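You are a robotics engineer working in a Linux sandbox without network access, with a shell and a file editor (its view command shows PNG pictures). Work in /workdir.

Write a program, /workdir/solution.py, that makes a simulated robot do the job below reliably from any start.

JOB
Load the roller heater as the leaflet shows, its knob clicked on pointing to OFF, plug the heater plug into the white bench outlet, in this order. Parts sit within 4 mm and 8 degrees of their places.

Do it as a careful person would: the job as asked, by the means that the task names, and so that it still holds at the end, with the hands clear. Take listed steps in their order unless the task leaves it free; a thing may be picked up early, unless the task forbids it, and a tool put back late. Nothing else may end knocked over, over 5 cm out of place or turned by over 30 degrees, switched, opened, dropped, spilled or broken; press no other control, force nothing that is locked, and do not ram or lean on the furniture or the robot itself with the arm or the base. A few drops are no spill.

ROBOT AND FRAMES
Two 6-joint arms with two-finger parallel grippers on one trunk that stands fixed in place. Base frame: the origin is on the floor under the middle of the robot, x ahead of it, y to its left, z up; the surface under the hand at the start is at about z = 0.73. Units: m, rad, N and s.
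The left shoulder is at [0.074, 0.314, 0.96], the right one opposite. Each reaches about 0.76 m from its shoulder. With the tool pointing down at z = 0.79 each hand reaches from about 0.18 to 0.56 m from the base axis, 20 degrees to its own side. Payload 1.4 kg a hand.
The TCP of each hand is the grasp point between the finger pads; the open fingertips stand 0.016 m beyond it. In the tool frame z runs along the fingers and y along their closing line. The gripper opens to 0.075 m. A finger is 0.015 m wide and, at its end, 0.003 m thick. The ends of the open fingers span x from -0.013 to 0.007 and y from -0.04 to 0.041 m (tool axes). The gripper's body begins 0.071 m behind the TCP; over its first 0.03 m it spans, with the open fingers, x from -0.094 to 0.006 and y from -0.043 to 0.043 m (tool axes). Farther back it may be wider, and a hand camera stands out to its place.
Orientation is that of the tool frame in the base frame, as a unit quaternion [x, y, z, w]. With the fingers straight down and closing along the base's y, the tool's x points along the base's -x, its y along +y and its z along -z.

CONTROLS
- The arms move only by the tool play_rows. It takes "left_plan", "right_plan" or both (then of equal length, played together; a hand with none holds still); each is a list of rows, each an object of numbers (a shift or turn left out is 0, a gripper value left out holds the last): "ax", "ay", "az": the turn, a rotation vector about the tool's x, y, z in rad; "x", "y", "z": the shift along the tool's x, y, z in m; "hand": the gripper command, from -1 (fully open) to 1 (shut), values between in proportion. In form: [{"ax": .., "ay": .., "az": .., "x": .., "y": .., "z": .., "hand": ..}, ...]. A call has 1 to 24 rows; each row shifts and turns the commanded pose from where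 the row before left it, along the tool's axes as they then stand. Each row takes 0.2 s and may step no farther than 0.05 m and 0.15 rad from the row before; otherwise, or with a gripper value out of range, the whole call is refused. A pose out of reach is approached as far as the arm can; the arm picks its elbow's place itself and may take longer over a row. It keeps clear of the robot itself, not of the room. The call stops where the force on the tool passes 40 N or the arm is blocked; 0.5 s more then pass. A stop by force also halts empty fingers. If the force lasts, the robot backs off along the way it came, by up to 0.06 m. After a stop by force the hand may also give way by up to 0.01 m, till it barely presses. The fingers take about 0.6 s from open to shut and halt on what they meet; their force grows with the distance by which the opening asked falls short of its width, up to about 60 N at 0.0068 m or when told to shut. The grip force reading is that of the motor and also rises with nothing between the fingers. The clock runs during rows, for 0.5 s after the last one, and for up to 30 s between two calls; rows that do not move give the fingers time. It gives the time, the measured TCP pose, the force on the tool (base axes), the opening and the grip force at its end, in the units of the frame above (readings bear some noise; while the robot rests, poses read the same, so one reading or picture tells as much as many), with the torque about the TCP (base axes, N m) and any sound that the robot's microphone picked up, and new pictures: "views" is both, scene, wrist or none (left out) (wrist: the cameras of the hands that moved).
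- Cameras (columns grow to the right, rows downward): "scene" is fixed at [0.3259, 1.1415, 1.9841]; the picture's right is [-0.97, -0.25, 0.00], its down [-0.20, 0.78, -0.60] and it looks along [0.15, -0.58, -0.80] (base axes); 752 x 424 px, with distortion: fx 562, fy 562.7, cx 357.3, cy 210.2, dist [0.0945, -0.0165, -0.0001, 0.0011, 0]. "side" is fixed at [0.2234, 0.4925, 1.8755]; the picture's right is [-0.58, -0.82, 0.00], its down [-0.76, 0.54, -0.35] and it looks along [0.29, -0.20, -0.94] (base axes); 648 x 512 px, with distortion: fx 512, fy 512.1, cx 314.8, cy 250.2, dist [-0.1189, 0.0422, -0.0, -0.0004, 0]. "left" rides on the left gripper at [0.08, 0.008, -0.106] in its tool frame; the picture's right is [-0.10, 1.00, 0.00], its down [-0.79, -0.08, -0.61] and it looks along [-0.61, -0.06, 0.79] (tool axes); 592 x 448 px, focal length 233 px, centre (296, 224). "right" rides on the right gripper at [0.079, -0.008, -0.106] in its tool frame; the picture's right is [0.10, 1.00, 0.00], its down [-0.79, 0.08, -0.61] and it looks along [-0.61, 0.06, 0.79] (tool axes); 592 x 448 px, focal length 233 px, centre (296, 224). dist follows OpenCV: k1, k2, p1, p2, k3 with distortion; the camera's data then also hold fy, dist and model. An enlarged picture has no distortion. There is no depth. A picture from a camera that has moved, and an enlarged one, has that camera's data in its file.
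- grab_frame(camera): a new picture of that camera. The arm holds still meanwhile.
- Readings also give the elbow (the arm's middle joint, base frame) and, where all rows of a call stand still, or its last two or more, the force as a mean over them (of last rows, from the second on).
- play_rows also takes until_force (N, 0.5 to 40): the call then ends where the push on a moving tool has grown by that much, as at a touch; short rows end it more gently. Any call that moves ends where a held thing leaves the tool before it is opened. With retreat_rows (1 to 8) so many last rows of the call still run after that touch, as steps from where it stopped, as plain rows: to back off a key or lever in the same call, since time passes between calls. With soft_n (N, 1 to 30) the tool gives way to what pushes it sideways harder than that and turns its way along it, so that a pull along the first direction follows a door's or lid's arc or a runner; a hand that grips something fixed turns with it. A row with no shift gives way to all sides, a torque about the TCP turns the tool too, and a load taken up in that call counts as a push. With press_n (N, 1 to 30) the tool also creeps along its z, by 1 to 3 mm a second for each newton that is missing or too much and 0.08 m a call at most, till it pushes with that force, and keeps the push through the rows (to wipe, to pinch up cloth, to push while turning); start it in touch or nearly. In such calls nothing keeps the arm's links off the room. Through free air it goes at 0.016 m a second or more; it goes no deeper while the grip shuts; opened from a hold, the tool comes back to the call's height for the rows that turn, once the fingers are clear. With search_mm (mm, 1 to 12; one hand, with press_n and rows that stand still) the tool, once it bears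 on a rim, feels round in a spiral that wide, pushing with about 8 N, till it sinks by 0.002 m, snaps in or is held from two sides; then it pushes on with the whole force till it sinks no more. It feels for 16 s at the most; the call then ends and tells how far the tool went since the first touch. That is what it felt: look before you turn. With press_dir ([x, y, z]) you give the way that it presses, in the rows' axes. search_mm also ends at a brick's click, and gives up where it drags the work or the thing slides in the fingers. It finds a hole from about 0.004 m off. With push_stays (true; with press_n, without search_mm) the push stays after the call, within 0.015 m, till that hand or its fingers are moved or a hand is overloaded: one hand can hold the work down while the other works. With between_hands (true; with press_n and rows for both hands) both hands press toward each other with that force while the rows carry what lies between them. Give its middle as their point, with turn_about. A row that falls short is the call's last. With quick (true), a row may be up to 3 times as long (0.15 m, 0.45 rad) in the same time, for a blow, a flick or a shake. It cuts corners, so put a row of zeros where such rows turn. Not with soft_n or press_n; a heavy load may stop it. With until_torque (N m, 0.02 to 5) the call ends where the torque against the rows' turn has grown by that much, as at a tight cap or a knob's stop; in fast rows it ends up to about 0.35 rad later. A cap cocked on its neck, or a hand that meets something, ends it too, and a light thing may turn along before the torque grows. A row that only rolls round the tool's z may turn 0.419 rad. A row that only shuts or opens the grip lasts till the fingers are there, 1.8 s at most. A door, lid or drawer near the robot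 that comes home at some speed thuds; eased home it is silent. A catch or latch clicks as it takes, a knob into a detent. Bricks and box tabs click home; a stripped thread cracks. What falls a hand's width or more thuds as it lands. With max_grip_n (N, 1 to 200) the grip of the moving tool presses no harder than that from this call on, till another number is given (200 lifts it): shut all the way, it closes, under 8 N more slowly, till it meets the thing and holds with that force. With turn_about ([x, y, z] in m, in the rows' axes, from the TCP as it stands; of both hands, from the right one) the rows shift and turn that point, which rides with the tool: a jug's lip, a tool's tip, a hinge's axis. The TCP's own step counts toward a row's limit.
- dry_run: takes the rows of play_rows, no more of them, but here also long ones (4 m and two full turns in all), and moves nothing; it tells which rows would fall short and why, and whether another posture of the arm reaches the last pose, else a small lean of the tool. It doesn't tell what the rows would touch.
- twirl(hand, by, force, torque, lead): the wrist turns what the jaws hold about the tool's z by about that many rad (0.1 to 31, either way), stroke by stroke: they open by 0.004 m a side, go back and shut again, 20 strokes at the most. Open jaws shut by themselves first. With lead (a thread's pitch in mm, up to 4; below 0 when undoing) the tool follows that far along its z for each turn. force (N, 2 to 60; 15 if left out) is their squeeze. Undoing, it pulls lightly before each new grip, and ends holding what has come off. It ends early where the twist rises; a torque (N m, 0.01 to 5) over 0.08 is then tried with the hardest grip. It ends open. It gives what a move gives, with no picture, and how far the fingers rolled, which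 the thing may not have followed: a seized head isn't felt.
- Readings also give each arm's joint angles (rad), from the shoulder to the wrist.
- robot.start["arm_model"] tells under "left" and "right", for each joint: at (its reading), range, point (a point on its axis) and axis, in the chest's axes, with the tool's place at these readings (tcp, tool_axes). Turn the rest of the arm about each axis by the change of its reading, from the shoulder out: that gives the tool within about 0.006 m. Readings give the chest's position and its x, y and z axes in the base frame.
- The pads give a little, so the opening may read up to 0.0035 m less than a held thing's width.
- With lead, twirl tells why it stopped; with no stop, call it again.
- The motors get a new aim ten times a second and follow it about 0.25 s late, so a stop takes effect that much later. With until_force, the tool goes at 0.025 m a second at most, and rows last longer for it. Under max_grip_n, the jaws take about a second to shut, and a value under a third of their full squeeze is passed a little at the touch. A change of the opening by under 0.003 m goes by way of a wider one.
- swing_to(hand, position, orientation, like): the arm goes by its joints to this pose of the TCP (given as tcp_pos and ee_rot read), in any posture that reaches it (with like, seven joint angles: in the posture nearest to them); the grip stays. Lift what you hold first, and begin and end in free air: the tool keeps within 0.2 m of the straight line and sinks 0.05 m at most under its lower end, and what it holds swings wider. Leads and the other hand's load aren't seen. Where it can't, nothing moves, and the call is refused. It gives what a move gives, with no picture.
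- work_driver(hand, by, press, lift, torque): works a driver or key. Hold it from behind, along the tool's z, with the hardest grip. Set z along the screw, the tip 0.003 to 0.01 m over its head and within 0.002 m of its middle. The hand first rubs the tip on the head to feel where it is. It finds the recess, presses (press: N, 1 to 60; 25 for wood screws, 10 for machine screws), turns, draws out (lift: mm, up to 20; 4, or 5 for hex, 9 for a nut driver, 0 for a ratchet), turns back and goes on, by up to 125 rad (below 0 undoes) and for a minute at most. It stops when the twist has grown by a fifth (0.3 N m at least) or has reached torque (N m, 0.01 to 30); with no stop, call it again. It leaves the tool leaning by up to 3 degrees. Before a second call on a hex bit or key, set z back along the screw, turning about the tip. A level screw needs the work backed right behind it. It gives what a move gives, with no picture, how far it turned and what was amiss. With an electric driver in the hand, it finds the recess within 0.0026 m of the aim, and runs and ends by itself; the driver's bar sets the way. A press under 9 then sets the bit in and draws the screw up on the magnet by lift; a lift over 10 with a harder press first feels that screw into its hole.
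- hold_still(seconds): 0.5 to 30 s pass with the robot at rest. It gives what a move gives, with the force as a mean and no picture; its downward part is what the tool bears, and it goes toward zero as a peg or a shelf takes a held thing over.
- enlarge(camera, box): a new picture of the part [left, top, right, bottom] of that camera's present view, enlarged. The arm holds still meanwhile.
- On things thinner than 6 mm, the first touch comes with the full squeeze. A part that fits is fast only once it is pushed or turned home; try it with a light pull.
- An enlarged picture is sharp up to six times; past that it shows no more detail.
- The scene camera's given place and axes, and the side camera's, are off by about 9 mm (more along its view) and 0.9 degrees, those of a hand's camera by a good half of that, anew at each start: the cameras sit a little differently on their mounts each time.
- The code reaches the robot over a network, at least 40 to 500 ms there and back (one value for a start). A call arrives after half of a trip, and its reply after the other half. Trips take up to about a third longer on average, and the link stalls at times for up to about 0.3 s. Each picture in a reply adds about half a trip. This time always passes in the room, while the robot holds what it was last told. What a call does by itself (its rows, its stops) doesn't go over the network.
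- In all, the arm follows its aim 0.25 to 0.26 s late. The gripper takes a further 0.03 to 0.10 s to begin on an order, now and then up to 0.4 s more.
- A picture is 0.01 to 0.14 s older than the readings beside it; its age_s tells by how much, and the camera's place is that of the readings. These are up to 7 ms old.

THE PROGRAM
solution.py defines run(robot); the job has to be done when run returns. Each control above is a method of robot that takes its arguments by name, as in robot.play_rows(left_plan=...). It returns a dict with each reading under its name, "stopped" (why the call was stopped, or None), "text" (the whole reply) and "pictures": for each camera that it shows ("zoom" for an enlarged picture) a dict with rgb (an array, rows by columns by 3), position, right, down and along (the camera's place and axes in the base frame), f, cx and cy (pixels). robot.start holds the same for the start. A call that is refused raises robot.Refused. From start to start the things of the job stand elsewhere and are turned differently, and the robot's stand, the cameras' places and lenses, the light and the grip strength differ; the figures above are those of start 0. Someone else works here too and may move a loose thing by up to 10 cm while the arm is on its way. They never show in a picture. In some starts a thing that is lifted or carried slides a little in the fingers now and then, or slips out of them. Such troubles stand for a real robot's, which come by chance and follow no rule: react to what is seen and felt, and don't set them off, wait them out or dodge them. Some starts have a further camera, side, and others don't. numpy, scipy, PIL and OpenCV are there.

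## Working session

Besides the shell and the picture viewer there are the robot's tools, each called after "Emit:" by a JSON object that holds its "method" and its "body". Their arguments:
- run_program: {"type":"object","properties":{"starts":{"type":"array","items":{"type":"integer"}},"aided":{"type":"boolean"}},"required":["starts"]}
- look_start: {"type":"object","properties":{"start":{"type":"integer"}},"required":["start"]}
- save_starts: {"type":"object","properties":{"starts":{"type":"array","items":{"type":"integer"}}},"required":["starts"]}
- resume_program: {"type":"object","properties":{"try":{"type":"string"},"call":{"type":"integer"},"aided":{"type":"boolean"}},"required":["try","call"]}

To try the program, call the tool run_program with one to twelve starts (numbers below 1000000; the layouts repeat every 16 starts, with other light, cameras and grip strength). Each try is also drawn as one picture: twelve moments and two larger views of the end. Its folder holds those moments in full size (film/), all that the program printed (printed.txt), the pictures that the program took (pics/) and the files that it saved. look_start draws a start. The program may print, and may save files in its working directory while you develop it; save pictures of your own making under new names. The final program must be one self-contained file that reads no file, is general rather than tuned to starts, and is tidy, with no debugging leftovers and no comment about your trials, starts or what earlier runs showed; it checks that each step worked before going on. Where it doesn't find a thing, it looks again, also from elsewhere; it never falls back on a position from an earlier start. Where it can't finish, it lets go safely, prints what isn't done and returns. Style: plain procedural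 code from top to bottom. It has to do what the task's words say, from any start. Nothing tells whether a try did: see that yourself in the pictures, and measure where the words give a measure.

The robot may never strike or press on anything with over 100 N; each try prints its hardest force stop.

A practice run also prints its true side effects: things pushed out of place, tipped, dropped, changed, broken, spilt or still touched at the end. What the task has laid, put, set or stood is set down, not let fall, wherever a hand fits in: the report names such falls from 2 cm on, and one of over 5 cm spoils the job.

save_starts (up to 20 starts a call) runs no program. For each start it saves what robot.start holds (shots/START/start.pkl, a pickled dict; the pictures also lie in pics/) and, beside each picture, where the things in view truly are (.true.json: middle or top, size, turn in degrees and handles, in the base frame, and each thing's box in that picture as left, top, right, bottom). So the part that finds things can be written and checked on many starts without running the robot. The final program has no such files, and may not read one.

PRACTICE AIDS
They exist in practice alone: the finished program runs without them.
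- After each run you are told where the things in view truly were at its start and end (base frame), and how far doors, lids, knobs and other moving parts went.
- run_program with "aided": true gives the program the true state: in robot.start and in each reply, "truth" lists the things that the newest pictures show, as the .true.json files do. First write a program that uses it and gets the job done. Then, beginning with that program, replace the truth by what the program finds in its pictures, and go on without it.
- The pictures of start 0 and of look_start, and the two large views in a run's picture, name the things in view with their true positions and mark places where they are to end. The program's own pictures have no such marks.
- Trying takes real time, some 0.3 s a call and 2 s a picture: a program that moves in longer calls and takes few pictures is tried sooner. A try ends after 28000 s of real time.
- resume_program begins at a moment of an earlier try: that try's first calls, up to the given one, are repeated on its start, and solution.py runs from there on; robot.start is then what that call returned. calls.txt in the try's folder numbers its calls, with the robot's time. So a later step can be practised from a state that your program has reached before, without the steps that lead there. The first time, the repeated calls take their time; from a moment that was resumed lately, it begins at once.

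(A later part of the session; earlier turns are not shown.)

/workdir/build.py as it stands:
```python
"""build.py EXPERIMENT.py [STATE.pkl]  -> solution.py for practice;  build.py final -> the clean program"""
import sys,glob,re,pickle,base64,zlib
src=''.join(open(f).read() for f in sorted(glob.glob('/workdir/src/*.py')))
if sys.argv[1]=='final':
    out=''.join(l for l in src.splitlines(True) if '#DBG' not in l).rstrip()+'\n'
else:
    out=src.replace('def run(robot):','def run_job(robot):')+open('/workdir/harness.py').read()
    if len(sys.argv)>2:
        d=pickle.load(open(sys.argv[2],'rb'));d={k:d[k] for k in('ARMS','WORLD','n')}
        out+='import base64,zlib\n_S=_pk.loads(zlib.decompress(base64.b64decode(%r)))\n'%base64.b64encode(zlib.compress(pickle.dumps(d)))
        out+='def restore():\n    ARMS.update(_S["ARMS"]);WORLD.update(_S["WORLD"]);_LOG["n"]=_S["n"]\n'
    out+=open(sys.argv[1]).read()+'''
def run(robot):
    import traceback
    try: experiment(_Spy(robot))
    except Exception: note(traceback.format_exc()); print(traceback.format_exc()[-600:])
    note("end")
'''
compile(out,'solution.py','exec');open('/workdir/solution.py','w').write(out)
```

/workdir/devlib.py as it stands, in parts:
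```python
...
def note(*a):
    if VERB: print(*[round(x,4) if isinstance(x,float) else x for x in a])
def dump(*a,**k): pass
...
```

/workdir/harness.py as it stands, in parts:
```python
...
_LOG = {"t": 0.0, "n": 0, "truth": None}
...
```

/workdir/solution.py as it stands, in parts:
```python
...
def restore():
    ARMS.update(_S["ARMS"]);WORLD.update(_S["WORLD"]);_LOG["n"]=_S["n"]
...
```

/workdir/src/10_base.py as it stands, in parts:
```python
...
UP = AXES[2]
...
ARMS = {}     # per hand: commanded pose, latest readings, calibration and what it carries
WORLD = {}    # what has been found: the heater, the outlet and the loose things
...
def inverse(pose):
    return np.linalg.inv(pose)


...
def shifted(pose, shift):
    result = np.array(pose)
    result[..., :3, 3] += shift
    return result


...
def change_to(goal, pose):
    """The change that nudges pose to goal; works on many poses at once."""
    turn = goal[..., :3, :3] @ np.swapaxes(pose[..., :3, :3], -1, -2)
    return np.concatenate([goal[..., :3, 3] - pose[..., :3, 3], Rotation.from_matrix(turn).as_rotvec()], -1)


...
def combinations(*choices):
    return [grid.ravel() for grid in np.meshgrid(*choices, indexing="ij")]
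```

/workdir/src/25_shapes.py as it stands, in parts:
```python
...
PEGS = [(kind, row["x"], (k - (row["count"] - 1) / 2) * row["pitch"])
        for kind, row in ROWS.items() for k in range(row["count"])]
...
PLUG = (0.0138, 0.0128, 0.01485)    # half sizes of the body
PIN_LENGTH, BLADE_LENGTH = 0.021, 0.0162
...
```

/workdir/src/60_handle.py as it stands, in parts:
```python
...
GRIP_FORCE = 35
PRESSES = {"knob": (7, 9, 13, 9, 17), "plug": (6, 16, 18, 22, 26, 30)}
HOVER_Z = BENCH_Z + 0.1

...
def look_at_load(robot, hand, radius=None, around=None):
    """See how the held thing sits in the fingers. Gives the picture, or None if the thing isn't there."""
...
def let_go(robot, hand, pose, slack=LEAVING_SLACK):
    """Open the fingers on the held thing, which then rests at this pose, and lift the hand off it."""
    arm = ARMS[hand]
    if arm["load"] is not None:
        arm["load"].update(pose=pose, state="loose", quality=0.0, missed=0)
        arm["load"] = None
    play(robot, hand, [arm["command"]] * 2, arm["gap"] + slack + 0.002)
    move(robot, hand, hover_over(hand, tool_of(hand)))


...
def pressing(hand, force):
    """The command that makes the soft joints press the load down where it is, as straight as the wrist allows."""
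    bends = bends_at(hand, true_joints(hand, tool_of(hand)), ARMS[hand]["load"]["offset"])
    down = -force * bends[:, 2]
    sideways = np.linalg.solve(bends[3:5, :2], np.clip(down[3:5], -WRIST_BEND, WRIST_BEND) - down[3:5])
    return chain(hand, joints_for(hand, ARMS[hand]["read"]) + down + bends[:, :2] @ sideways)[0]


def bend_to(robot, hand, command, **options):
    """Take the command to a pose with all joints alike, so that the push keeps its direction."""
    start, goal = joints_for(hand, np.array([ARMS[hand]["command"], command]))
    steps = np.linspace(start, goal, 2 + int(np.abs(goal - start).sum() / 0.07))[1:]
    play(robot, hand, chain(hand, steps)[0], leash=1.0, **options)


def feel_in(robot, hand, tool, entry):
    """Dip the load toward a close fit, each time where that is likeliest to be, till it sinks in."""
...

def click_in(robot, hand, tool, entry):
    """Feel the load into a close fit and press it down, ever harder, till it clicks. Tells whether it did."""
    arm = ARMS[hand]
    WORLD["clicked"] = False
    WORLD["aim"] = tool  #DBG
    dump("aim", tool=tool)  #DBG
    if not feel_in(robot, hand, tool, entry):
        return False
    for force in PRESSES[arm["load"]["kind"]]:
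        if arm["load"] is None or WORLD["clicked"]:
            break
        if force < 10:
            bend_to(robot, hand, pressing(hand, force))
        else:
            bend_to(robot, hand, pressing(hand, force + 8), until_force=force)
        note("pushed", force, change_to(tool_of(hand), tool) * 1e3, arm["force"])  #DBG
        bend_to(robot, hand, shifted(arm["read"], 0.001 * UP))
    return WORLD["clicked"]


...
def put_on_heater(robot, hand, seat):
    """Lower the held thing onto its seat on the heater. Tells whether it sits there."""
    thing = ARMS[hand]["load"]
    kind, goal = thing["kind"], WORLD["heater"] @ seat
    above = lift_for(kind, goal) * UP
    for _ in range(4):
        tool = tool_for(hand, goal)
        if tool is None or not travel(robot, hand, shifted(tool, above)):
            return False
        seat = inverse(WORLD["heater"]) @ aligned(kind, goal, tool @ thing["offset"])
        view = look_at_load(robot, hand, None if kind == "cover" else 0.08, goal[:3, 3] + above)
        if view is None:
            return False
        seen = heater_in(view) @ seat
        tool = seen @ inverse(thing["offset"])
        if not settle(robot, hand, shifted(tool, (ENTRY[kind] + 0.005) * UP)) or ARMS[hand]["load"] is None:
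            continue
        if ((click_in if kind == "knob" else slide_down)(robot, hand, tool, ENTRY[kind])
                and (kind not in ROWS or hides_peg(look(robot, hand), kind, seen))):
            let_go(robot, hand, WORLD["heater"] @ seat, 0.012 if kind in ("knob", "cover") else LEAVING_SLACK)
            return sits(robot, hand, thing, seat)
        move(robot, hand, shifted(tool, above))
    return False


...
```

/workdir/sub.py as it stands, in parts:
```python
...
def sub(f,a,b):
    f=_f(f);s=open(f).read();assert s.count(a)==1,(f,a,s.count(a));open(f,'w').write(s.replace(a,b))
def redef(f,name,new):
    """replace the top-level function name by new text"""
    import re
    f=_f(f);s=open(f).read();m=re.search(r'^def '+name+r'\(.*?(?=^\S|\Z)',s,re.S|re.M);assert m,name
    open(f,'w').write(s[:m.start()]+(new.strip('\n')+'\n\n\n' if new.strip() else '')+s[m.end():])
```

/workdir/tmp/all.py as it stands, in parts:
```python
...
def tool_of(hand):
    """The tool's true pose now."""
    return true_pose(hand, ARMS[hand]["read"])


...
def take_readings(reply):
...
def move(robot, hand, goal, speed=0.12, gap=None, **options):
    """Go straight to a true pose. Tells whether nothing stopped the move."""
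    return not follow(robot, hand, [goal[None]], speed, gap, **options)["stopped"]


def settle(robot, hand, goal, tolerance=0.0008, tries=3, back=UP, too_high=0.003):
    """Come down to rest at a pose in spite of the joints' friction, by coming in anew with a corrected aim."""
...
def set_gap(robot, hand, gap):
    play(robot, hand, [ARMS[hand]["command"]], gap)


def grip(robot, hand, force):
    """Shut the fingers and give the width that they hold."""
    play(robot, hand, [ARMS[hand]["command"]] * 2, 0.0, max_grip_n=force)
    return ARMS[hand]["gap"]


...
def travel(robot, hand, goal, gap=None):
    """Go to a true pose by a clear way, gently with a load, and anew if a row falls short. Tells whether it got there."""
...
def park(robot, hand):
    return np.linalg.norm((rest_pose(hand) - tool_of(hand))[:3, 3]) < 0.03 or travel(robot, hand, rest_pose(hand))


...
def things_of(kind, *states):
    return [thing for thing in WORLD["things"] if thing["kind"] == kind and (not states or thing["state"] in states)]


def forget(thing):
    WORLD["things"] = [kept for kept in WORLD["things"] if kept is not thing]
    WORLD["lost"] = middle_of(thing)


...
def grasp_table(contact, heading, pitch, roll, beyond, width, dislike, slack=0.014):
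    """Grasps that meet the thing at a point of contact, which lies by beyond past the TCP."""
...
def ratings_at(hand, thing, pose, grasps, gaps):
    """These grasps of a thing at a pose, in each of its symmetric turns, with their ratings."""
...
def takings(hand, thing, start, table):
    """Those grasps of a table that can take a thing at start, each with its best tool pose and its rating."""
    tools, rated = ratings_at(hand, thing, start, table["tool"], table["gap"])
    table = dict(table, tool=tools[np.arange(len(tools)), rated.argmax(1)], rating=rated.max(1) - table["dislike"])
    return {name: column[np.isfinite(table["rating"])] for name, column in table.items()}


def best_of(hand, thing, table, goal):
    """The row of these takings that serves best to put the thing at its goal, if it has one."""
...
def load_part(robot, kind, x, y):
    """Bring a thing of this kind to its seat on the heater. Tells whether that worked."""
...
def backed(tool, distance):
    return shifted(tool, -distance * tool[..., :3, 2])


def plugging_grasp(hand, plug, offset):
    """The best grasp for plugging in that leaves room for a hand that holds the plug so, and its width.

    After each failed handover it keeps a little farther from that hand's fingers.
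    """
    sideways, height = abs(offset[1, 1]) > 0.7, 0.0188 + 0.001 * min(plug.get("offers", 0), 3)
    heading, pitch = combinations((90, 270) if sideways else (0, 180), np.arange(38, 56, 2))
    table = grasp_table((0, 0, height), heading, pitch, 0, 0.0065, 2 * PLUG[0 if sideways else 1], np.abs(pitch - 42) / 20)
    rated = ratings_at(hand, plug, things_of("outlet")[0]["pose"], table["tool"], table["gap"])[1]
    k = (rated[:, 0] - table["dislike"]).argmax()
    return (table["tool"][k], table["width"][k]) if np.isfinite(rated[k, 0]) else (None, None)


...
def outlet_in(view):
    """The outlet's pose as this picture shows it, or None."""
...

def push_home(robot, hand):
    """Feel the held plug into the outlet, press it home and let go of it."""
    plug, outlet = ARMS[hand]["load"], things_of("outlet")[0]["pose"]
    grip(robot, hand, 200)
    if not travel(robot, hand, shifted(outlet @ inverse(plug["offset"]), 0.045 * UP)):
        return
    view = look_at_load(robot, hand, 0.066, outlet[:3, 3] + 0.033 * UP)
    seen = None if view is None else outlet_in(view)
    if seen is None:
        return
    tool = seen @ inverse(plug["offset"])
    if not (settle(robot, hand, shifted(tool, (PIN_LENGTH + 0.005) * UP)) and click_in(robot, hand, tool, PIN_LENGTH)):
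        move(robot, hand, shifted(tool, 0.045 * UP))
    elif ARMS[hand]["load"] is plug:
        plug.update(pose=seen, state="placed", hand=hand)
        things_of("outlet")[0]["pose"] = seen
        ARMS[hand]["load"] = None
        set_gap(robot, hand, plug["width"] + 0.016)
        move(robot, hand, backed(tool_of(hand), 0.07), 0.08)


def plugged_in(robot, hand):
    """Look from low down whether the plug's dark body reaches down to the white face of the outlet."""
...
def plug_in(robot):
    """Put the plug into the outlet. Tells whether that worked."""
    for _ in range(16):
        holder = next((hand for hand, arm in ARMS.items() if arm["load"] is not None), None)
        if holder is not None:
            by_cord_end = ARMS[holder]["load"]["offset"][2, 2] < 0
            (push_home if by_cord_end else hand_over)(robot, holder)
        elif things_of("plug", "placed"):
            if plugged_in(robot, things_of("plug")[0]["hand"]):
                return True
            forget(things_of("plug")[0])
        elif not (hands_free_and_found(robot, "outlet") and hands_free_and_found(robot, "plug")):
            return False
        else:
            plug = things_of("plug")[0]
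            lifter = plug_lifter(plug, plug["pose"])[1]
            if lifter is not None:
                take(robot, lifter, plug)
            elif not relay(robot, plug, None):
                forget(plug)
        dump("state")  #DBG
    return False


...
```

```bash
cd /workdir; cat src/44_things.py src/45_survey.py
```

```text
# ---------------------------------------------------------------- the list of things
# A thing has a kind, a pose, a state ("loose", "held" or "placed") and the quality of its last sighting.

def blocks_of(thing):
    kind, pose = thing["kind"], thing["pose"]
    if kind == "cover":
        top = carried(pose, points_of(kind))[:, 2].max()
        return [block(pose @ pose_at(COVER[2] * UP), COVER[0], COVER[1], COVER[2] * np.hypot(*pose[:2, 2]), top),
                block(pose, HANDLE[0], HANDLE[1], 0, pose[2, 3] + HANDLE_Z + HANDLE[2])]
    if kind == "outlet":
        return [block(pose, 0, 0, OUTLET_BASE, pose[2, 3] - 0.008), block(pose, OUTLET_PLATE, OUTLET_PLATE, 0, pose[2, 3])]
    radius, (low, high) = girth_of(kind), carried(pose, [(0, 0, z) for z in span_of(kind)])
    axis = pose_at((low + high) / 2, np.arctan2(*(high - low)[1::-1]) * UP)
    top = max(low[2], high[2]) + radius * np.hypot(*pose[:2, 2])
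    cord = [block(axis, 0.03, 0, 0.006, BENCH_Z + 0.016, (0.06, 0))] if kind == "plug" and not upright(pose) else []
    return [block(axis, np.hypot(*(high - low)[:2]) / 2, 0, radius, top)] + cord


def girth_of(kind):
    return ROUND[kind][0] if kind in ROUND else {"plug": PLUG[0] + 0.002, "cover": COVER[0], "outlet": OUTLET_BASE}[kind]


def span_of(kind):
    return (0, ROUND[kind][1]) if kind in ROUND else {"plug": (-PIN_LENGTH, 2 * PLUG[2]), "cover": (0, 2 * HANDLE_Z),
                                                     "outlet": (0, 0)}[kind]


def points_of(kind):
    """Points on the outside of a thing, in its frame."""
    if kind == "cover":
        x, y, z = combinations(np.linspace(-1, 1, 11), np.linspace(-1, 1, 15), (0, 2))
        return (np.c_[x, y, z] * COVER)[np.maximum(np.abs(x), np.abs(y)) > 0.99]
    return np.vstack([ring([0, 0, z], girth_of(kind), 10)[:, :3] for z in np.linspace(*span_of(kind), 3)])


def middle_of(thing):
    return carried(thing["pose"], (0, 0, sum(span_of(thing["kind"])) / 2))


def name_of(kind):
    return f"{kind} roller" if kind in ROWS else kind


def things_of(kind, *states):
    return [thing for thing in WORLD["things"] if thing["kind"] == kind and (not states or thing["state"] in states)]


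def forget(thing):
    WORLD["things"] = [kept for kept in WORLD["things"] if kept is not thing]
    WORLD["lost"] = middle_of(thing)


def note_fall(hand):
    """The hand's load has slipped out: it has to be found again, and so has all that it may have knocked."""
    print(f"The {name_of(ARMS[hand]['load']['kind'])} slipped out of the {hand} hand.")
    place = tool_of(hand)[:3, 3]
    for thing in WORLD["things"]:
        near = np.linalg.norm((middle_of(thing) - place)[:2]) < 0.15
        if thing is ARMS[hand]["load"] or near and thing["state"] == "loose" and thing["kind"] in ROUND:
            forget(thing)
    WORLD["lost"], ARMS[hand]["load"] = place, None


def fit_at_rest(view, kind, pose, search=0.004, but=None, widely=False):
    """Fit a thing that rests as it does in this pose; widely, allowing for an arm that is far off.

    A poor fit is tried again: a roller from nearer and farther, the plug lying on each of its other sides.
    """
    turn = 1e-4 if upright(pose) and (kind in ROWS or kind == "pot") else 0.2
    height, tilt, enough = (search, 0.02, 0.75) if widely else (0.002, 0.005, 0)
    away, fits = unit((pose - view["pose"])[:3, 3] * [1, 1, 0]), []
    others = ([shifted(pose, more * away) for more in (0.012, -0.012)] if kind in ROWS else
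              [pose @ pose_at(turn=k * np.pi / 2 * UP) for k in (1, 2, 3)] if kind == "plug" else [])
    for guess in [pose] + others:
        fits.append(fit_thing(view, kind, guess, [search, search, height, tilt, tilt, turn], search, but, enough=enough))
        if fits[0][1] > 0.85:
            break
    return best_fit(fits)


def confirmed(view, kind, pose, share):
    """Whether a fit met enough edges. Bright light washes out those of the pot's lid, so its colour counts too."""
    if kind == "pot" and upright(pose) and share > 0.3:
        side = ring(pose[:3, 3] + ROUND[kind][1] / 2 * UP, ROUND[kind][0], 24)
        if flat_colours(view, side[facing(side, view["pose"][:3, 3]), :3], kind)[0].sum() > 4:
            return True
    return share > 0.55


def grounded(kind, pose):
    """The pose of a thing on the bench without the error in height that the camera's posture has put into it."""
    resting = min(resting_poses(kind), key=lambda resting: np.linalg.norm((resting - pose)[2, :3] * [1, 1, 10]))
    error = pose[2, 3] - resting[2, 3] - BENCH_Z
    askew = abs(np.subtract(*np.arccos(np.clip([pose[2, 2], resting[2, 2]], -1, 1))))
    return shifted(pose, -error * UP) if abs(error) < 0.012 and askew < LEAN else pose


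def over_bench(points):
    return carried(inverse(WORLD["heater"]), points)[..., 0] > WORLD["edge"] + 0.01


def off_heater(points):
    return distances(points * [1, 1, 0] + (BENCH_Z + 0.03) * UP, heater_blocks()) > 0


def notice(view):
    """Bring the list of things up to date by a picture."""
    for old in WORLD["things"]:
        old["missed"] += bool(well_seen(view, middle_of(old)) & in_sight(view, middle_of(old)))
    add_sightings(view, [standing_rollers, standing_pots, standing_knobs, lying_plugs, covers, outlets])


def add_sightings(view, detectors):
    sightings = []
    for detect in detectors:
        for kind, pose in detect(view):
            if not off_heater(pose[None, :3, 3])[0]:
                continue
            thing = {"kind": kind, "pose": pose, "state": "loose"}
            known = next((old for old in WORLD["things"] if overlap(old, thing)), None)
            pose, share = fit_at_rest(view, kind, pose, 0.012 if kind == "cover" else 0.004, known)
            thing["pose"] = pose if kind == "outlet" else grounded(kind, pose)
            thing["quality"] = share / np.linalg.norm(middle_of(thing) - view["pose"][:3, 3]) ** 0.5
            if confirmed(view, kind, pose, share) and (kind not in ROWS or shows_top(view, kind, pose)):
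                sightings.append(thing)
    for new in sorted(sightings, key=lambda thing: thing["quality"]):
        rivals = [old for old in WORLD["things"] if overlap(old, new)]
        same = [old for old in rivals if old["kind"] == new["kind"]]
        if any(old["state"] != "loose" for old in rivals):
            continue
        if same:
            moved = np.linalg.norm(middle_of(new) - middle_of(same[0])) > 0.01
            same[0].update(new if moved or new["quality"] > same[0]["quality"] else {}, missed=0)
        elif all(new["quality"] > old["quality"] or old["missed"] > 1 for old in rivals):
            WORLD["things"] = [old for old in WORLD["things"] if not overlap(old, new)] + [dict(new, missed=0)]
    for kind, count in COUNTS.items():
        while len(things_of(kind)) > count:
            forget(max(things_of(kind, "loose"), key=lambda thing: (thing["missed"], -thing["quality"])))


def overlap(one, two):
    apart = np.linalg.norm((middle_of(one) - middle_of(two))[:2])
    return "held" not in (one["state"], two["state"]) and apart < 0.8 * (girth_of(one["kind"]) + girth_of(two["kind"]))


def missing():
    return [kind for kind, count in COUNTS.items() if len(things_of(kind)) < count]


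def viewpoint(hand, target, swing, slant, distance, roll=0.0):
    """A tool pose in reach whose camera sees the target above the fingers, by slant off straight down.

    Swing turns the line of sight away from the one that leads out from the shoulder.
    """
    heading = azimuth(hand, target) + swing
    for more in np.arange(0, 50, 4) * DEGREE:
        sight = tool_pose((0, 0, 0), heading, slant + max(more - 12 * DEGREE, 0))[:3, 2]
        pose = tool_pose((0, 0, 0), heading, slant + more - 18 * DEGREE, roll)
        for extra in (0, 0.03, 0.06):
            trial = shifted(pose, target - (distance + extra) * sight - carried(pose, ARMS[hand]["mount"][:3, 3]))
            if joint_room(hand, trial) > 0.04 and clearance(trial, hand_points(hand, OPEN_GAP), obstacles()) > 0.022:
                return trial
    return None


def look_from(robot, hand, target, swing, slant, distance, roll=0.0, radius=None):
    """Take the hand to a viewpoint and give its picture, or None."""
    pose = viewpoint(hand, np.asarray(target, float), swing * DEGREE, slant * DEGREE, distance, roll * DEGREE)
    if pose is None or not park(robot, other(hand)) or not travel(robot, hand, pose):
        return None
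    return look(robot, hand, target if radius else None, radius)


def calibrate_fingers(robot, hand):
    """Find the fingertips against the wall, which tells how the camera sits on its mount."""
    side = 1 if hand == "left" else -1
    for heading, pitch in ((-15, 70), (0, 62), (-35, 75), (25, 66), (0, 85)):
        goal = tool_pose((0.48, 0.2 * side, 1.05), heading * side * DEGREE, pitch * DEGREE)
        if travel(robot, hand, goal, OPEN_GAP):
            tips = fingertips_in(look(robot, hand, tool_of(hand)[:3, 3], 0.06), ARMS[hand]["gap"])
            if tips is not None:
                ARMS[hand]["fingertips"].append(tips)
                adjust_calibration(2)
                return True
    return False


def find_heater(robot):
    """Look over the bench with the left hand till the heater is found."""
    for x, y, slant in ((0.55, 0.3, 30), (0.55, 0.1, 35), (0.55, 0.5, 35), (0.65, 0.3, 45), (0.4, 0.3, 20)):
        view = look_from(robot, "left", (x, y, BENCH_Z), 0, slant, 0.38)
        rough = None if view is None else heater_roughly(view)
        if rough is not None:
            WORLD["heater"] = rough
            if sight_heater(view, coarse=True):
                adjust_calibration()
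                return True
    return False


def calibrate_arm(robot, hand, looks, needed):
    """Look at the heater from several sides and solve for the arm's errors. Gives the pictures."""
    views, unused = [], []
    sightings = ARMS[hand]["sightings"]
    for swing, slant, distance, roll in looks:
        if len(sightings) >= needed:
            break
        middle = carried(WORLD["heater"], (0, -0.03, PLATE_Z))
        view = look_from(robot, hand, middle, swing, slant, distance, roll, 0.14 if hand == "right" else None)
        if view is None:
            continue
        views.append(view)
        if not (len(sightings) >= 3 and sight_heater(view) or sight_heater(view, coarse=True)):
            unused.append(view)
            continue
        adjust_calibration(2)
        unused = [old for old in unused if not sight_heater(recalibrated(old), coarse=True)]
    adjust_calibration(2)
    return views


HEATER_LOOKS = {"left": [(25, 30, 0.3, 0), (50, 35, 0.26, -10), (20, 55, 0.24, 25), (0, 25, 0.22, 0),
                         (-20, 55, 0.24, -25), (-50, 35, 0.26, 10), (-20, 35, 0.42, -20), (0, 65, 0.3, 0),
                         (30, 45, 0.34, 15), (-30, 45, 0.3, 0), (0, 40, 0.28, 20)],
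                "right": [(0, 45, 0.42, 0), (25, 50, 0.36, 10), (0, 62, 0.32, 30), (-25, 55, 0.36, -15),
                          (10, 70, 0.42, 0), (-12, 48, 0.38, 15), (15, 58, 0.34, -20), (0, 52, 0.3, 0)]}
LOOK_Z = BENCH_Z + 0.03
BENCH_LOOKS = {"left": [(0.68, 0.7, 48, 0.26), (0.46, 0.66, 15, 0.33), (0.46, 0.45, 15, 0.3), (0.34, 0.33, 8, 0.3),
                        (0.8, 0.33, 55, 0.24), (0.79, 0.08, 55, 0.24), (0.38, 0.08, 10, 0.33)],
               "right": [(0.33, 0.02, 10, 0.33), (0.66, -0.02, 45, 0.26), (0.7, -0.22, 45, 0.26), (0.42, -0.22, 8, 0.33)]}


def bench_edge(views):
    """Where the green bench ends in front of the heater, along the heater's x."""
    grid = level_grid((-0.4, -0.4), (-BODY_X, 0.4), 0, 0.005)
    green, seen = np.sum([flat_colours(view, carried(WORLD["heater"], grid), "bench", "seen") for view in views], (0, 3))
    return grid[(green > 0.4 * seen + 20).argmax(), 0, 0]


def survey(robot):
    """Calibrate both arms and find everything on the bench. Tells whether that worked."""
    if not (park(robot, "left") and calibrate_fingers(robot, "right") and park(robot, "right")
            and calibrate_fingers(robot, "left") and find_heater(robot)):
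        return False
    views = []
    for hand in ARMS:
        views += calibrate_arm(robot, hand, HEATER_LOOKS[hand], 9 if hand == "left" else 5)
        views += [look_from(robot, hand, (x, y, LOOK_Z), 0, slant, distance)
                  for x, y, slant, distance in BENCH_LOOKS[hand]]
    views = [recalibrated(view) for view in views if view is not None]
    for view in views:
        notice(view)
    dump("survey", views=views)  #DBG
    if min(len(arm["sightings"]) for arm in ARMS.values()) < 3:
        return False
    WORLD.update(lost=None, edge=bench_edge(views))
    note("edge", WORLD["edge"])  #DBG
    search(robot)
    dump("world")  #DBG
    return True


def views_of_ends(thing):
    """Hands and tool poses from which an end of a round thing is in sight, the plainest first."""
    middle, axis, found = middle_of(thing), thing["pose"][:3, 2], []
    for hand in ARMS:
        for swing, slant in zip(*combinations((-60, -30, 0, 30, 60), (20, 45))):
            tool = viewpoint(hand, middle, swing * DEGREE, slant * DEGREE, 0.2)
            if tool is not None:
                eye = carried(tool, ARMS[hand]["mount"][:3, 3])
                square = unit(eye - middle) @ axis
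                end = middle + np.sign(square) * ROUND[thing["kind"]][1] / 2 * axis
                if abs(square) > 0.4 and distances(np.linspace(end, eye, 40), known_obstacles()).min() > 0.003:
                    found.append((abs(square) - 3 * np.linalg.norm(eye - middle), hand, tool))
    return [option[1:] for option in sorted(found, key=lambda option: -option[0])]


def examine(robot, kind, pose, share):
    """List what seems to be a fallen thing; a round one after a closer look at an end, with its top the right way."""
    thing = {"kind": kind, "pose": pose, "state": "loose", "quality": 0.0, "missed": 0}
    note("suspect", kind, share, None if pose is None else (pose[:3, 3], pose[:3, 2]))  #DBG
    if kind == "cover" and share > 0.55:
        WORLD["things"].append(thing)
    for attempt in range(3 if kind in ROUND and share > 0.4 else 0):
        for hand, tool in views_of_ends(thing)[attempt:attempt + 1]:
            if not (park(robot, other(hand)) and travel(robot, hand, tool)):
                continue
            view = look(robot, hand, middle_of(thing), 0.1)
            notice(view)
            pose, share = best_fit([fallen(view, kind)] + [fit_at_rest(view, kind, thing["pose"] @ ends, widely=True)
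                                                           for ends in (pose_at(), turned_over(kind))])
            if kind not in missing() or pose is None or not has_colour(view, kind, pose):
                return
            pose = pose if (view["pose"] - pose)[:3, 3] @ pose[:3, 2] > 0 else pose @ turned_over(kind)
            dump("examine", view=view, pose=pose, kind=kind)  #DBG
            note("examine", kind, hand, share, pose[:3, 3], pose[:3, 2], shows_top(view, kind, pose))  #DBG
            if share < 0.6:
                continue
            thing["pose"] = grounded(kind, pose)
            if unit(view["pose"][:3, 3] - carried(pose, ROUND[kind][1] * UP)) @ pose[:3, 2] > 0.25:
                turn = pose_at(turn=pointer_yaw(view, pose)[0] * UP) if kind == "knob" else pose_at()
                thing["pose"] = thing["pose"] @ (turn if shows_top(view, kind, pose) else turned_over(kind))
                WORLD["things"].append(thing)
                return


def look_for_missing(robot, looks):
    """Take these looks at the bench as long as something is missing. Gives the pictures."""
    views = []
    for hand, place, swing, slant, distance in looks:
        if not missing():
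            break
        note("search", missing(), hand, place, swing)  #DBG
        leaning_cover = block(WORLD["heater"], BODY_X, 0.2, 0.03, BENCH_Z + 0.18, (0, 0.08))
        WORLD["unexplored"] = UNEXPLORED + [leaning_cover] * (WORLD["lost"] is not None and "cover" in missing())
        view = look_from(robot, hand, place, swing, slant, distance)
        if view is not None:
            views.append(view)
            notice(view)
            dump("search", view=view)  #DBG
            for kind in ROUND:
                if kind in missing():
                    examine(robot, kind, *fallen(view, kind))
    return views


def search(robot):
    """Look for what is missing: near where it was lost, on the heater, then all over the bench from several sides."""
    middle = carried(WORLD["heater"], (0, 0.08 if "cover" in missing() else -0.04, 0.07))
    for place, slant, distance in [] if WORLD["lost"] is None else [((*WORLD["lost"][:2], LOOK_Z), 25, 0.28), (middle, 30, 0.3)]:
        hand = "left" if place[1] > -0.05 else "right"
        views = look_for_missing(robot, [(hand, place, swing, slant, distance) for swing in (0, 40, -40)])
        for kind in [*ROUND, "cover"]:
            if kind in missing() and len(views) > 1:
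                examine(robot, kind, *perched(views, kind, place))
    look_for_missing(robot, [(hand, (x, y, LOOK_Z), swing, slant + more, distance)
                             for swing, more in ((25, 5), (-25, 5), (0, -8))
                             for hand in ARMS for x, y, slant, distance in BENCH_LOOKS[hand][::-1]])
    WORLD.update(unexplored=[], lost=None)
```

```bash
cd /workdir; cat sub.py; cat > e11.py <<'E'
from sub import *
sub('60','PRESSES = {"knob": (7, 9, 13, 9, 17), "plug": (6, 16, 18, 22, 26, 30)}\n','')
sub('60','''    arm = ARMS[hand]
    shifts = np.transpose(''','''    arm = ARMS[hand]
    WORLD["clicked"] = False
    WORLD["aim"] = tool  #DBG
    dump("aim", tool=tool)  #DBG
    shifts = np.transpose(''')
redef('60','click_in','''def press_in(robot, hand, forces):
    """Press the load down with these forces in turn till it clicks. Tells whether it did."""
    arm = ARMS[hand]
    for force in forces:
        if arm["load"] is None or WORLD["clicked"]:
            break
        if force < 10:
            bend_to(robot, hand, pressing(hand, force))
        else:
            bend_to(robot, hand, pressing(hand, force + 8), until_force=force)
        note("pushed", force, change_to(tool_of(hand), WORLD["aim"]) * 1e3, arm["force"])  #DBG
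        bend_to(robot, hand, shifted(arm["read"], 0.001 * UP))
    return WORLD["clicked"]


def click_on(robot, hand, tool, entry):
    """Feel the knob onto its shaft and press it down. Tells whether it clicked."""
    return feel_in(robot, hand, tool, entry) and press_in(robot, hand, (7, 9, 13, 9, 17))
''')
sub('60','(click_in if kind','(click_on if kind')
redef('80','plugging_grasp','''def cord_end_grasps(headings, pitches, height=0.0188):
    """Grasps from above of the plug as it stands in the outlet, and the pitch of each."""
    heading, pitch = combinations(headings, pitches)
    width = np.where(heading % 180, 2 * PLUG[0], 2 * PLUG[1])
    return grasp_table((0, 0, height), heading, pitch, 0, 0.0065, width, np.abs(pitch - 42) / 20), pitch


def plugging_grasp(hand, plug, offset):
    """The best grasp for plugging in that leaves room for a hand that holds the plug so, and its width.

    After each failed handover it keeps a little farther from that hand's fingers.
    """
    sideways, height = abs(offset[1, 1]) > 0.7, 0.0188 + 0.001 * min(plug.get("offers", 0), 3)
    table = cord_end_grasps((90, 270) if sideways else (0, 180), np.arange(38, 56, 2), height)[0]
    rated = ratings_at(hand, plug, things_of("outlet")[0]["pose"], table["tool"], table["gap"])[1]
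    k = (rated[:, 0] - table["dislike"]).argmax()
    return (table["tool"][k], table["width"][k]) if np.isfinite(rated[k, 0]) else (None, None)
''')
redef('80','push_home','''def leave_plug(robot, hand):
    """Let go of the plug that stands in the outlet, noting how far it still stands out."""
    plug, outlet = ARMS[hand]["load"], things_of("outlet")[0]["pose"]
    if plug is not None:
        proud = max((tool_of(hand) @ plug["offset"] - outlet)[2, 3], 0)
        plug.update(pose=shifted(outlet, proud * UP), state="placed", hand=hand)
        ARMS[hand]["load"] = None
    set_gap(robot, hand, 2 * PLUG[0] + 0.016)
    move(robot, hand, backed(tool_of(hand), 0.07), 0.08)


def press_again(robot, hand, plug):
    """Grip the plug that stands in the outlet as steeply as the arm reaches, which spares the soft wrist, and press it."""
    table, pitch = cord_end_grasps((0, 90, 180, 270), np.arange(20, 57))
    grasp = best_of(hand, plug, takings(hand, plug, plug["pose"], dict(table, dislike=pitch)), None)
    if np.isinf(grasp["rating"]) or not travel(robot, hand, backed(grasp["tool"], 0.07), grasp["gap"]):
        return
    note("again", grasp["dislike"])  #DBG
    if (move(robot, hand, shifted(backed(grasp["tool"], 0.02), 0.01 * UP), 0.08) and settle(robot, hand, grasp["tool"], 0.002)
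            and abs(grip(robot, hand, 200) - grasp["width"]) < 0.003):
        plug.update(state="held", offset=inverse(tool_of(hand)) @ plug["pose"], width=ARMS[hand]["gap"])
        ARMS[hand]["load"] = plug
        press_in(robot, hand, (16, 20, 24, 28, 32))
    leave_plug(robot, hand)


def push_home(robot, hand):
    """Feel the held plug into the outlet, press it home and let go of it."""
    plug, outlet = ARMS[hand]["load"], things_of("outlet")[0]["pose"]
    grip(robot, hand, 200)
    if not travel(robot, hand, shifted(outlet @ inverse(plug["offset"]), 0.045 * UP)):
        return
    view = look_at_load(robot, hand, 0.066, outlet[:3, 3] + 0.033 * UP)
    seen = None if view is None else outlet_in(view)
    if seen is None:
        return
    tool = seen @ inverse(plug["offset"])
    if not (settle(robot, hand, shifted(tool, (PIN_LENGTH + 0.005) * UP)) and feel_in(robot, hand, tool, PIN_LENGTH)
            and (press_in(robot, hand, (6, 16)) or (tool_of(hand) - tool)[2, 3] < BLADE_LENGTH - 0.005)):
        move(robot, hand, shifted(tool, 0.045 * UP))
        return
    things_of("outlet")[0]["pose"] = seen
    leave_plug(robot, hand)
    for _ in range(3):
        if things_of("plug", "placed") and not WORLD["clicked"]:
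            press_again(robot, hand, plug)
''')
sub('80','            if plugged_in(robot, things_of("plug")[0]["hand"]):','            if WORLD["clicked"] and plugged_in(robot, things_of("plug")[0]["hand"]):')
E
python e11.py; cat > ex/p3.py <<'E'
def experiment(robot):
    restore();take_readings(robot.start)
    note("text: result",plug_in(robot))
    park(robot,"left")
E
python build.py ex/p3.py runs/056_start679/d0472_state.pkl
```

```text
import glob
def _f(f): return glob.glob('/workdir/src/'+f+'*')[0] if '/' not in f else f
def sub(f,a,b):
    f=_f(f);s=open(f).read();assert s.count(a)==1,(f,a,s.count(a));open(f,'w').write(s.replace(a,b))
def redef(f,name,new):
    """replace the top-level function name by new text"""
    import re
    f=_f(f);s=open(f).read();m=re.search(r'^def '+name+r'\(.*?(?=^\S|\Z)',s,re.S|re.M);assert m,name
    open(f,'w').write(s[:m.start()]+(new.strip('\n')+'\n\n\n' if new.strip() else '')+s[m.end():])
```

Emit:
{"method": "resume_program", "body": {"try": "056_start679", "call": 472}}

```text
start 679: the program ran to its end; ended at 813 s after 33 calls; force stops 0; side effects: none; picture: runs/059_start679/film.png
truly, at the start (base frame, m): large heated roller middle [0.378, 0.239, 0.761], turned 96.0 degrees; large heated roller middle [0.397, 0.166, 0.761], turned 124.0 degrees; large heated roller middle [0.518, 0.016, 0.761], turned 27.0 degrees; large heated roller middle [0.502, -0.215, 0.761], turned 153.0 degrees; medium heated roller middle [0.378, 0.073, 0.761], turned -1.0 degrees; medium heated roller middle [0.432, 0.043, 0.761], turned -63.0 degrees; medium heated roller middle [0.419, -0.099, 0.761], turned 129.0 degrees; medium heated roller middle [0.441, 0.42, 0.761], turned -33.0 degrees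; small heated roller middle [0.423, -0.186, 0.761], turned 52.0 degrees; small heated roller middle [0.484, -0.087, 0.761], turned 170.0 degrees; small heated roller middle [0.465, -0.008, 0.761], turned -65.0 degrees; small heated roller middle [0.424, -0.033, 0.761], turned 118.0 degrees; small heated roller middle [0.384, -0.262, 0.761], turned -89.0 degrees; roller pin pot middle [0.574, 0.446, 0.752], turned -94.0 degrees; clear roller cover middle [0.651, 0.64, 0.779], turned -83.0 degrees; heat knob middle [0.484, 0.378, 0.739], turned -112.0 degrees
truly, at the end (base frame, m): large heated roller middle [0.628, 0.157, 0.803], turned 95.0 degrees; large heated roller middle [0.638, 0.211, 0.803], turned 123.0 degrees; large heated roller middle [0.648, 0.265, 0.803], turned 15.0 degrees; large heated roller middle [0.659, 0.32, 0.803], turned 161.0 degrees; medium heated roller middle [0.586, 0.221, 0.803], turned 27.0 degrees; medium heated roller middle [0.596, 0.275, 0.803], turned -35.0 degrees; medium heated roller middle [0.605, 0.329, 0.803], turned 177.0 degrees; medium heated roller middle [0.576, 0.167, 0.803], turned -70.0 degrees; small heated roller middle [0.552, 0.299, 0.803], turned 88.0 degrees; small heated roller middle [0.544, 0.256, 0.803], turned -171.0 degrees; small heated roller middle [0.529, 0.172, 0.803], turned -78.0 degrees; small heated roller middle [0.537, 0.214, 0.803], turned 136.0 degrees; small heated roller middle [0.559, 0.341, 0.803], turned -41.0 degrees; roller pin pot middle [0.611, 0.09, 0.774], turned -95.0 degrees; clear roller cover middle [0.596, 0.247, 0.815], turned -100.0 degrees; heat knob middle [0.524, 0.107, 0.775], turned -100.0 degrees
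```

```bash
cd /workdir; cat runs/059_start679/log.txt | grep -v resync| cut -c1-180; ls runs/056_start669/*world*; ls runs/056_start673/*.pkl | tail -4; cat runs/055_start669/calls.txt | tail -45 | tr '\n' ';'
```

```text
 759.2 #478 c1 load 0.8136 [  0.56  -0.52   0.36   6.99 -22.62  -9.34] 27.2
 759.2 #478 c1 outlet 0.798 [ 2.77  4.39  0.07 -0.99  1.43  5.87]
 760.4 #479 c1 settle left 0 [ 4.61 -0.57  0.61  2.56 -0.68  4.3 ]
 762.0 #480 c1 settle left 1 [-0.55  0.95 -1.74 -2.16  2.24 -3.06]
 763.5 #481 c1 settle left 2 [ 0.01  0.22 -0.05 -4.77  0.52 -4.34]
 764.9 #482 c1 feel [0. 0.] [ 1.4  -0.58 14.07  2.3  -4.35  4.94] [-0.6  0.6  1.3]
 766.2 #483 c1 pushed 6 [  0.26   0.91   7.64   2.02 -14.14   3.67] [ 6.5 -4.   4.2]
 773.5 #485 c1   text: stopped in row 6 (left hand): the force on the tool changed by as much as was asked; the commanded pose now lies on the row's line, as far along as the tool 
 773.5 #485 c1 pushed 16 [  1.24   0.47   6.2   -2.34 -36.65   4.76] [-1.9  1.   1.4]
 779.0 #489 c1 renew [-3.05 -0.66 -1.36  6.38  2.14 -4.18]
 779.7 #490 c1 renewed [-0.65 -1.76  1.14 -0.4  -2.75 -4.52]
 779.7 #490 c1 again 46
 783.3 #492 c1 settle left 0 [-3.4  -1.14 -6.02  6.24 11.02  0.29]
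 784.7 #493 c1 settle left 1 [ 0.86 -1.71 -0.25 -1.52 -5.11 -2.98]
 791.7 #495 c1   text: stopped in row 6 (left hand): the force on the tool changed by as much as was asked; the commanded pose now lies on the row's line, as far along as the tool 
 791.7 #495 c1 pushed 16 [-1.19  0.65  3.2  55.12 69.27  0.84] [-0.8  0.9  1.7]
 799.5 #497 c1   text: heard: snap | stopped in row 7 (left hand): the force on the tool changed by as much as was asked; the commanded pose now lies on the row's line, as far alon
 799.5 #497 c1 pushed 20 [-1.41  1.03 -0.67 51.   61.28  1.22] [ 1.2 -1.9 -0.2]
 804.9 #502 c1 plugged 0.6512 0.1511
 804.9 #502 c1 text: result True
 812.4 #504 c1 renew [ 2.26 -1.97 11.03 20.62 13.35 -1.19]
 813.2 #505 c1 renewed [ 0.26 -0.37  1.43  4.55  3.11 -3.25]
 813.2 #505 c1 end
runs/056_start669/d0085_world.pkl
runs/056_start673/d0457_sits.pkl
runs/056_start673/d0457_state.pkl
runs/056_start673/d0460_hover.pkl
runs/056_start673/d0463_search.pkl
71 117.8 s play_rows;72 119.0 s hold_still;73 119.1 s enlarge;74 122.1 s play_rows;75 123.3 s hold_still;76 123.4 s grab_frame;77 126.2 s play_rows;78 127.4 s hold_still;79 127.5 s grab_frame;80 129.8 s play_rows;81 131.0 s hold_still;82 131.1 s grab_frame;83 133.5 s play_rows;84 134.7 s hold_still;85 134.8 s grab_frame;86 144.8 s play_rows;87 147.6 s play_rows;88 148.8 s hold_still;89 148.9 s grab_frame;90 150.3 s play_rows;91 152.1 s play_rows;92 153.7 s play_rows;93 155.3 s play_rows;94 160.7 s play_rows;95 161.7 s play_rows;96 162.9 s hold_still;97 162.9 s enlarge;98 164.4 s hold_still;99 164.5 s grab_frame;100 170.1 s play_rows;101 172.2 s play_rows;102 176.2 s play_rows;103 176.9 s swing_to;104 178.1 s hold_still;105 178.2 s grab_frame;106 181.0 s play_rows;107 182.2 s hold_still;108 182.3 s grab_frame;109 186.6 s play_rows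;110 187.8 s hold_still;111 187.9 s grab_frame;112 199.2 s play_rows;113 200.4 s hold_still;114 200.5 s enlarge;115 220.0 s play_rows;
```

```bash
cd /workdir; grep -m2 "approach" runs/056_start669/log.txt; cat > ex/w1.py <<'E'
def experiment(robot):
    restore();take_readings(robot.start);_LOG["n"]=100
    for arm in ARMS.values(): arm.update(command=arm["read"],unsure=True)
    forget(min(things_of("large"),key=lambda t:np.linalg.norm(t["pose"][:2,3]-(0.368,0.398))))
    WORLD["lost"]=tool_of("left")[:3,3]
    note("text: result",load_part(robot,*PEGS[0]))
    dump("state")
    park(robot,"left")
E
python build.py ex/w1.py runs/056_start669/d0085_world.pkl; sed -n 60,215p src/42_find.py
```

```text
 135.1 #85 c10 approach left large [351.33 407.09 730.  ] -0.8939 34.0098
 176.5 #108 c11 approach left large [267.54 130.24 730.  ] -1.5548 26.0036
    scores = np.array([dot * averaged(mask, disc(ROUND[kind][0] - 0.002, cell, 0.0065))
                       for kind, mask in zip(ROWS, masks)])
    return [(list(ROWS)[scores[:, i, j].argmax()], pose_at((*grid[i, j, :2], BENCH_Z)))
            for i, j in peaks(scores.max(0), 0.4, 0.02 / cell)]


def colour_of(kind):
    return {"knob": "black", "plug": "black", "cover": "medium"}.get(kind, kind)


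def evidence(view, kind):
    """What a picture tells of a lost thing: "colour" is +1 for its colour, -1 for another, and 0 behind the hand,
    on known things of that colour and on what may be a white mark; "depth" is how far off the known things are.
    """
    corners = np.transpose(combinations(*[(-1, 1)] * 3))
    bodies = [(colour_of(thing["kind"]), carried(thing["pose"], 1.3 * corners * HANDLE + HANDLE_Z * UP
                                                 if thing["kind"] == "cover" else points_of(thing["kind"])))
              for thing in WORLD["things"] if thing["state"] != "held"]
    bodies += [("black", corners * (radius, radius, (top - foot) / 2) + (x, y, (top + foot) / 2))
               for x, y, radius, foot, top in peg_posts()]
    colours = colours_of(view)
    colour = (2 * colours[colour_of(kind)] + colours["white"] - 1) * colours["seen"]
    depth = np.ones_like(colour)
    aways = [np.linalg.norm(points.mean(0) - view["pose"][:3, 3]) for _, points in bodies]
    for away, (name, points) in sorted(zip(aways, bodies), key=lambda body: -body[0]):
        if in_sight(view, points).any():
            paint(depth, view, points, away)
            if name == colour_of(kind):
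                paint(colour, view, points, 0)
    if kind == "knob":
        paint(colour, view, carried(WORLD["heater"], corners * (PLATE_X, PLATE_Y, 0.002) + PLATE_Z * UP), 0)
    if kind == "pot":    # its label and its highlights lie within the outline of its colour
        for outline in outlines_in(cv2.morphologyEx(colour, cv2.MORPH_CLOSE, np.ones((5, 5))) > 0):
            cv2.fillConvexPoly(colour, cv2.convexHull(outline), 1)
    return dict(view, colour=colour, depth=depth)


def inside_of(kind):
    """Points inside a round thing, or inside the handle of the cover."""
    if kind == "cover":
        return np.transpose(combinations((-0.7, 0.7), np.linspace(-0.95, 0.95, 6), (-0.7, 0.7))) * HANDLE + HANDLE_Z * UP
    radius, height = ROUND[kind]
    return np.vstack([ring([0, 0, z], radius - 0.0015, 10)[:, :3] for z in np.linspace(0.0015, height - 0.0015, 4)])


def lookalikes(kind):
    """Changes of a thing's pose that its colour doesn't show: swapped ends, or the cover rolled about its handle."""
    if kind == "cover":
        return [pose_at(HANDLE_Z * UP, (0, roll, 0)) @ pose_at(-HANDLE_Z * UP) for roll in np.linspace(-0.6, 0.6, 13)]
    return [pose_at(), turned_over(kind)]


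def support_at(clues, points):
    """How much the evidence of some pictures speaks for the lost thing being at these points, from -1 to 1."""
    total = 0
    for clue in clues:
        pixels = project(clue, points)
        colour = sample(clue["colour"], pixels, outside=0)
        hidden = np.linalg.norm(points - clue["pose"][:3, 3], axis=-1) > sample(clue["depth"], pixels)
        total = total + np.where(hidden, np.maximum(colour, 0), colour)
    return total / len(clues)


def has_colour(view, kind, pose):
    return support_at([evidence(view, kind)], carried(pose, inside_of(kind))).mean() > 0.1


def likeliest(clues, kind, trials, places, count):
    """Of these trial poses of a thing, shifted to these places, those that its colour speaks for."""
    if not len(places):
        return []
    scores = np.array([support_at(clues, places[:, None] + carried(trial, inside_of(kind))).mean(1) for trial in trials])
    poses = []
    while scores.max() > 0.15 and len(poses) < count:
        k, best = np.unravel_index(scores.argmax(), scores.shape)
        poses.append(shifted(trials[k], places[best]))
        scores[k, np.linalg.norm(places - places[best], axis=1) < 0.03] = 0
    return [pose @ change for pose in poses for change in lookalikes(kind)]


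def fallen(view, kind):
    """Find a round thing on the bench by its colour alone; its ends may be swapped. Gives its fit, or None and 0."""
    radius, height = ROUND[kind]
    clues, grid = [evidence(view, kind)], bench_grid(view, min(radius, height / 2), 0.004)
    likely = (support_at(clues, grid) > 0.5) & well_seen(view, grid) & over_bench(grid) & off_heater(grid)
    trials = [pose_at(turn=yaw * UP) @ resting_poses(kind)[2] for yaw in np.arange(0, 180, 10) * DEGREE] + [pose_at()]
    poses = likeliest(clues, kind, trials, grid[likely] * [1, 1, 0] + BENCH_Z * UP, 6 if kind in ROWS else 20)
    return best_fit([(None, 0)] + [fit_at_rest(view, kind, pose, widely=True) for pose in poses])


def solids():
    """The known obstacles but the pegs, over which a hollow roller may have fallen."""
    return [found for found in known_obstacles() if found not in heater_blocks()[2:]]


def may_rest(kind, pose):
    """Whether a thing in this pose touches the bench, the heater or another thing, without being sunk into one."""
    sunk = distances(carried(pose, inside_of(kind)), solids()) < -0.003
    return sunk.mean() < 0.15 and clearance(pose, points_of(kind), known_obstacles()) < 0.012


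def perched(views, kind, near):
    """Find a thing that rests on or against others near a place, in pictures from several sides. Gives its fit."""
    clues, span = [evidence(view, kind) for view in views], np.arange(-0.24, 0.24, 0.004)
    heights, tilts = ((np.arange(0.08, 0.2, 0.004), np.arange(-48, 49, 12)) if kind == "cover" else
                      (np.arange(0.008, 0.14, 0.004), np.arange(6, 180, 12)))
    places = np.transpose(combinations(near[0] + span, near[1] + span, BENCH_Z + heights))
    support = support_at(clues, places) * over_bench(places) * (distances(places, solids()) > 0.006)
    order = np.argsort(-support)[:1500]
    trials = np.array([pose_at(turn=yaw * DEGREE * UP) @ pose_at(turn=(tilt * DEGREE, 0, 0))
                       for yaw, tilt in zip(*combinations(np.arange(0, 180, 12), tilts))])
    poses = likeliest(clues, kind, trials @ pose_at(-inside_of(kind).mean(0)), places[order[support[order] > 0.4]],
                      6 if kind == "cover" else 24)
    views, model, origin = (([tinted(view) for view in views], cover_edges, pose_at(HANDLE_Z * UP)) if kind == "cover"
                            else (views, model_of(kind), pose_at()))
    fits = [fit_edges(views, model, pose @ origin, [0.005] * 3 + [0.15] * 3, np.geomspace(reach, 1.5, 7), posts() + peg_posts())
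            for pose in poses for reach in (6, 14)]
    fits = [(pose @ inverse(origin), share) for pose, share, _ in fits if may_rest(kind, pose @ inverse(origin))]
    return max(fits, default=(None, 0), key=lambda fit: fit[1] + support_at(clues, carried(fit[0], inside_of(kind))).mean())


def shows_top(view, kind, pose):
    """Whether the end that this pose takes for a round thing's top bears the white mark of the top."""
    if kind == "knob":
        return pointer_yaw(view, pose)[1] > 0.4
    radius, height = ROUND[kind]
    if kind == "pot":
        return flat_colours(view, carried(pose, ring(height * UP, 0.6 * radius, 12)[:, :3]), "pot")[0].mean() < 0.5
    dot, rim = (np.median(flat_colours(view, carried(pose, ring(height * UP, size, 12)[:, :3]), "light"))
                for size in (0.0015, radius - 0.003))
    return dot > rim + 0.35


def standing_pots(view):
    """Rough poses of the pot, by its round white label."""
    cell = 0.002
    grid = bench_grid(view, ROUND["pot"][1], cell)
    white, seen = flat_colours(view, grid, "white", "seen")
    score = averaged(white, disc(0.016, cell)) - 1.5 * averaged(white, disc(0.024, cell, 0.018))
    score *= (averaged(seen, disc(0.022, cell)) > 0.95) & well_seen(view, grid)
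    return [("pot", pose_at((*grid[cell][:2], BENCH_Z))) for cell in peaks(score, 0.45, 0.03 / cell)]


def pointer_yaw(view, pose):
    """Where the white line on the top of a knob points, and how much brighter than the rest of it it is."""
    angles, radii = np.meshgrid(np.arange(0, 360, 3) * DEGREE, np.linspace(0.005, 0.0115, 5), indexing="ij")
    points = np.stack([radii * np.cos(angles), radii * np.sin(angles), 0 * radii + POINTER_Z], -1)
    light = flat_colours(view, carried(pose, points.reshape(-1, 3)), "light")[0].reshape(radii.shape).mean(1)
    light = sum(np.roll(light, k) for k in range(-2, 3)) / 5
    return angles[light.argmax(), 0], light.max() - np.median(light)


def dark_lumps(view, height, radius):
    """Places on the bench where something black of this size stands."""
    cell = 0.002
    grid = bench_grid(view, height, cell)
```

Emit:
{"method": "resume_program", "body": {"try": "055_start669", "call": 100}}

```text
start 669: the program ran to its end; ended at 368 s after 129 calls; force stops 0; side effects: none; picture: runs/060_start669/film.png
truly, at the start (base frame, m): large heated roller middle [0.399, -0.228, 0.761], turned 25.0 degrees; large heated roller middle [0.277, 0.124, 0.761], turned 84.0 degrees; large heated roller middle [0.368, 0.398, 0.761], turned 83.0 degrees; large heated roller middle [0.324, -0.054, 0.761], turned 33.0 degrees; medium heated roller middle [0.346, 0.102, 0.761], turned 68.0 degrees; medium heated roller middle [0.351, 0.01, 0.761], turned -66.0 degrees; medium heated roller middle [0.254, -0.023, 0.761], turned 68.0 degrees; medium heated roller middle [0.318, 0.328, 0.761], turned 161.0 degrees; small heated roller middle [0.44, 0.042, 0.761], turned 75.0 degrees; small heated roller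 middle [0.397, -0.06, 0.761], turned 16.0 degrees; small heated roller middle [0.318, -0.168, 0.761], turned -160.0 degrees; small heated roller middle [0.295, 0.051, 0.761], turned -148.0 degrees; small heated roller middle [0.523, -0.19, 0.761], turned -30.0 degrees; roller pin pot middle [0.391, 0.48, 0.752], turned -175.0 degrees; clear roller cover middle [0.577, 0.608, 0.779], turned -100.0 degrees; heat knob middle [0.407, 0.743, 0.739], turned -56.0 degrees
truly, at the end (base frame, m): large heated roller middle [0.399, -0.228, 0.761], turned 25.0 degrees; large heated roller middle [0.277, 0.124, 0.761], turned 84.0 degrees; large heated roller middle [0.525, 0.258, 0.819], turned -97.0 degrees; large heated roller middle [0.324, -0.054, 0.761], turned 33.0 degrees; medium heated roller middle [0.351, 0.01, 0.761], turned -66.0 degrees; medium heated roller middle [0.254, -0.023, 0.761], turned 68.0 degrees; medium heated roller middle [0.318, 0.328, 0.761], turned 161.0 degrees; small heated roller middle [0.44, 0.042, 0.761], turned 75.0 degrees; small heated roller middle [0.397, -0.06, 0.761], turned 16.0 degrees; small heated roller middle [0.318, -0.168, 0.761], turned -160.0 degrees; small heated roller middle [0.295, 0.051, 0.761], turned -148.0 degrees; small heated roller middle [0.523, -0.19, 0.761], turned -30.0 degrees; roller pin pot middle [0.391, 0.48, 0.752], turned -175.0 degrees; clear roller cover middle [0.577, 0.608, 0.779], turned -100.0 degrees; heat knob middle [0.407, 0.743, 0.739], turned -56.0 degrees; heater plug middle [0.46, -0.094, 0.744], turned -99.0 degrees
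```

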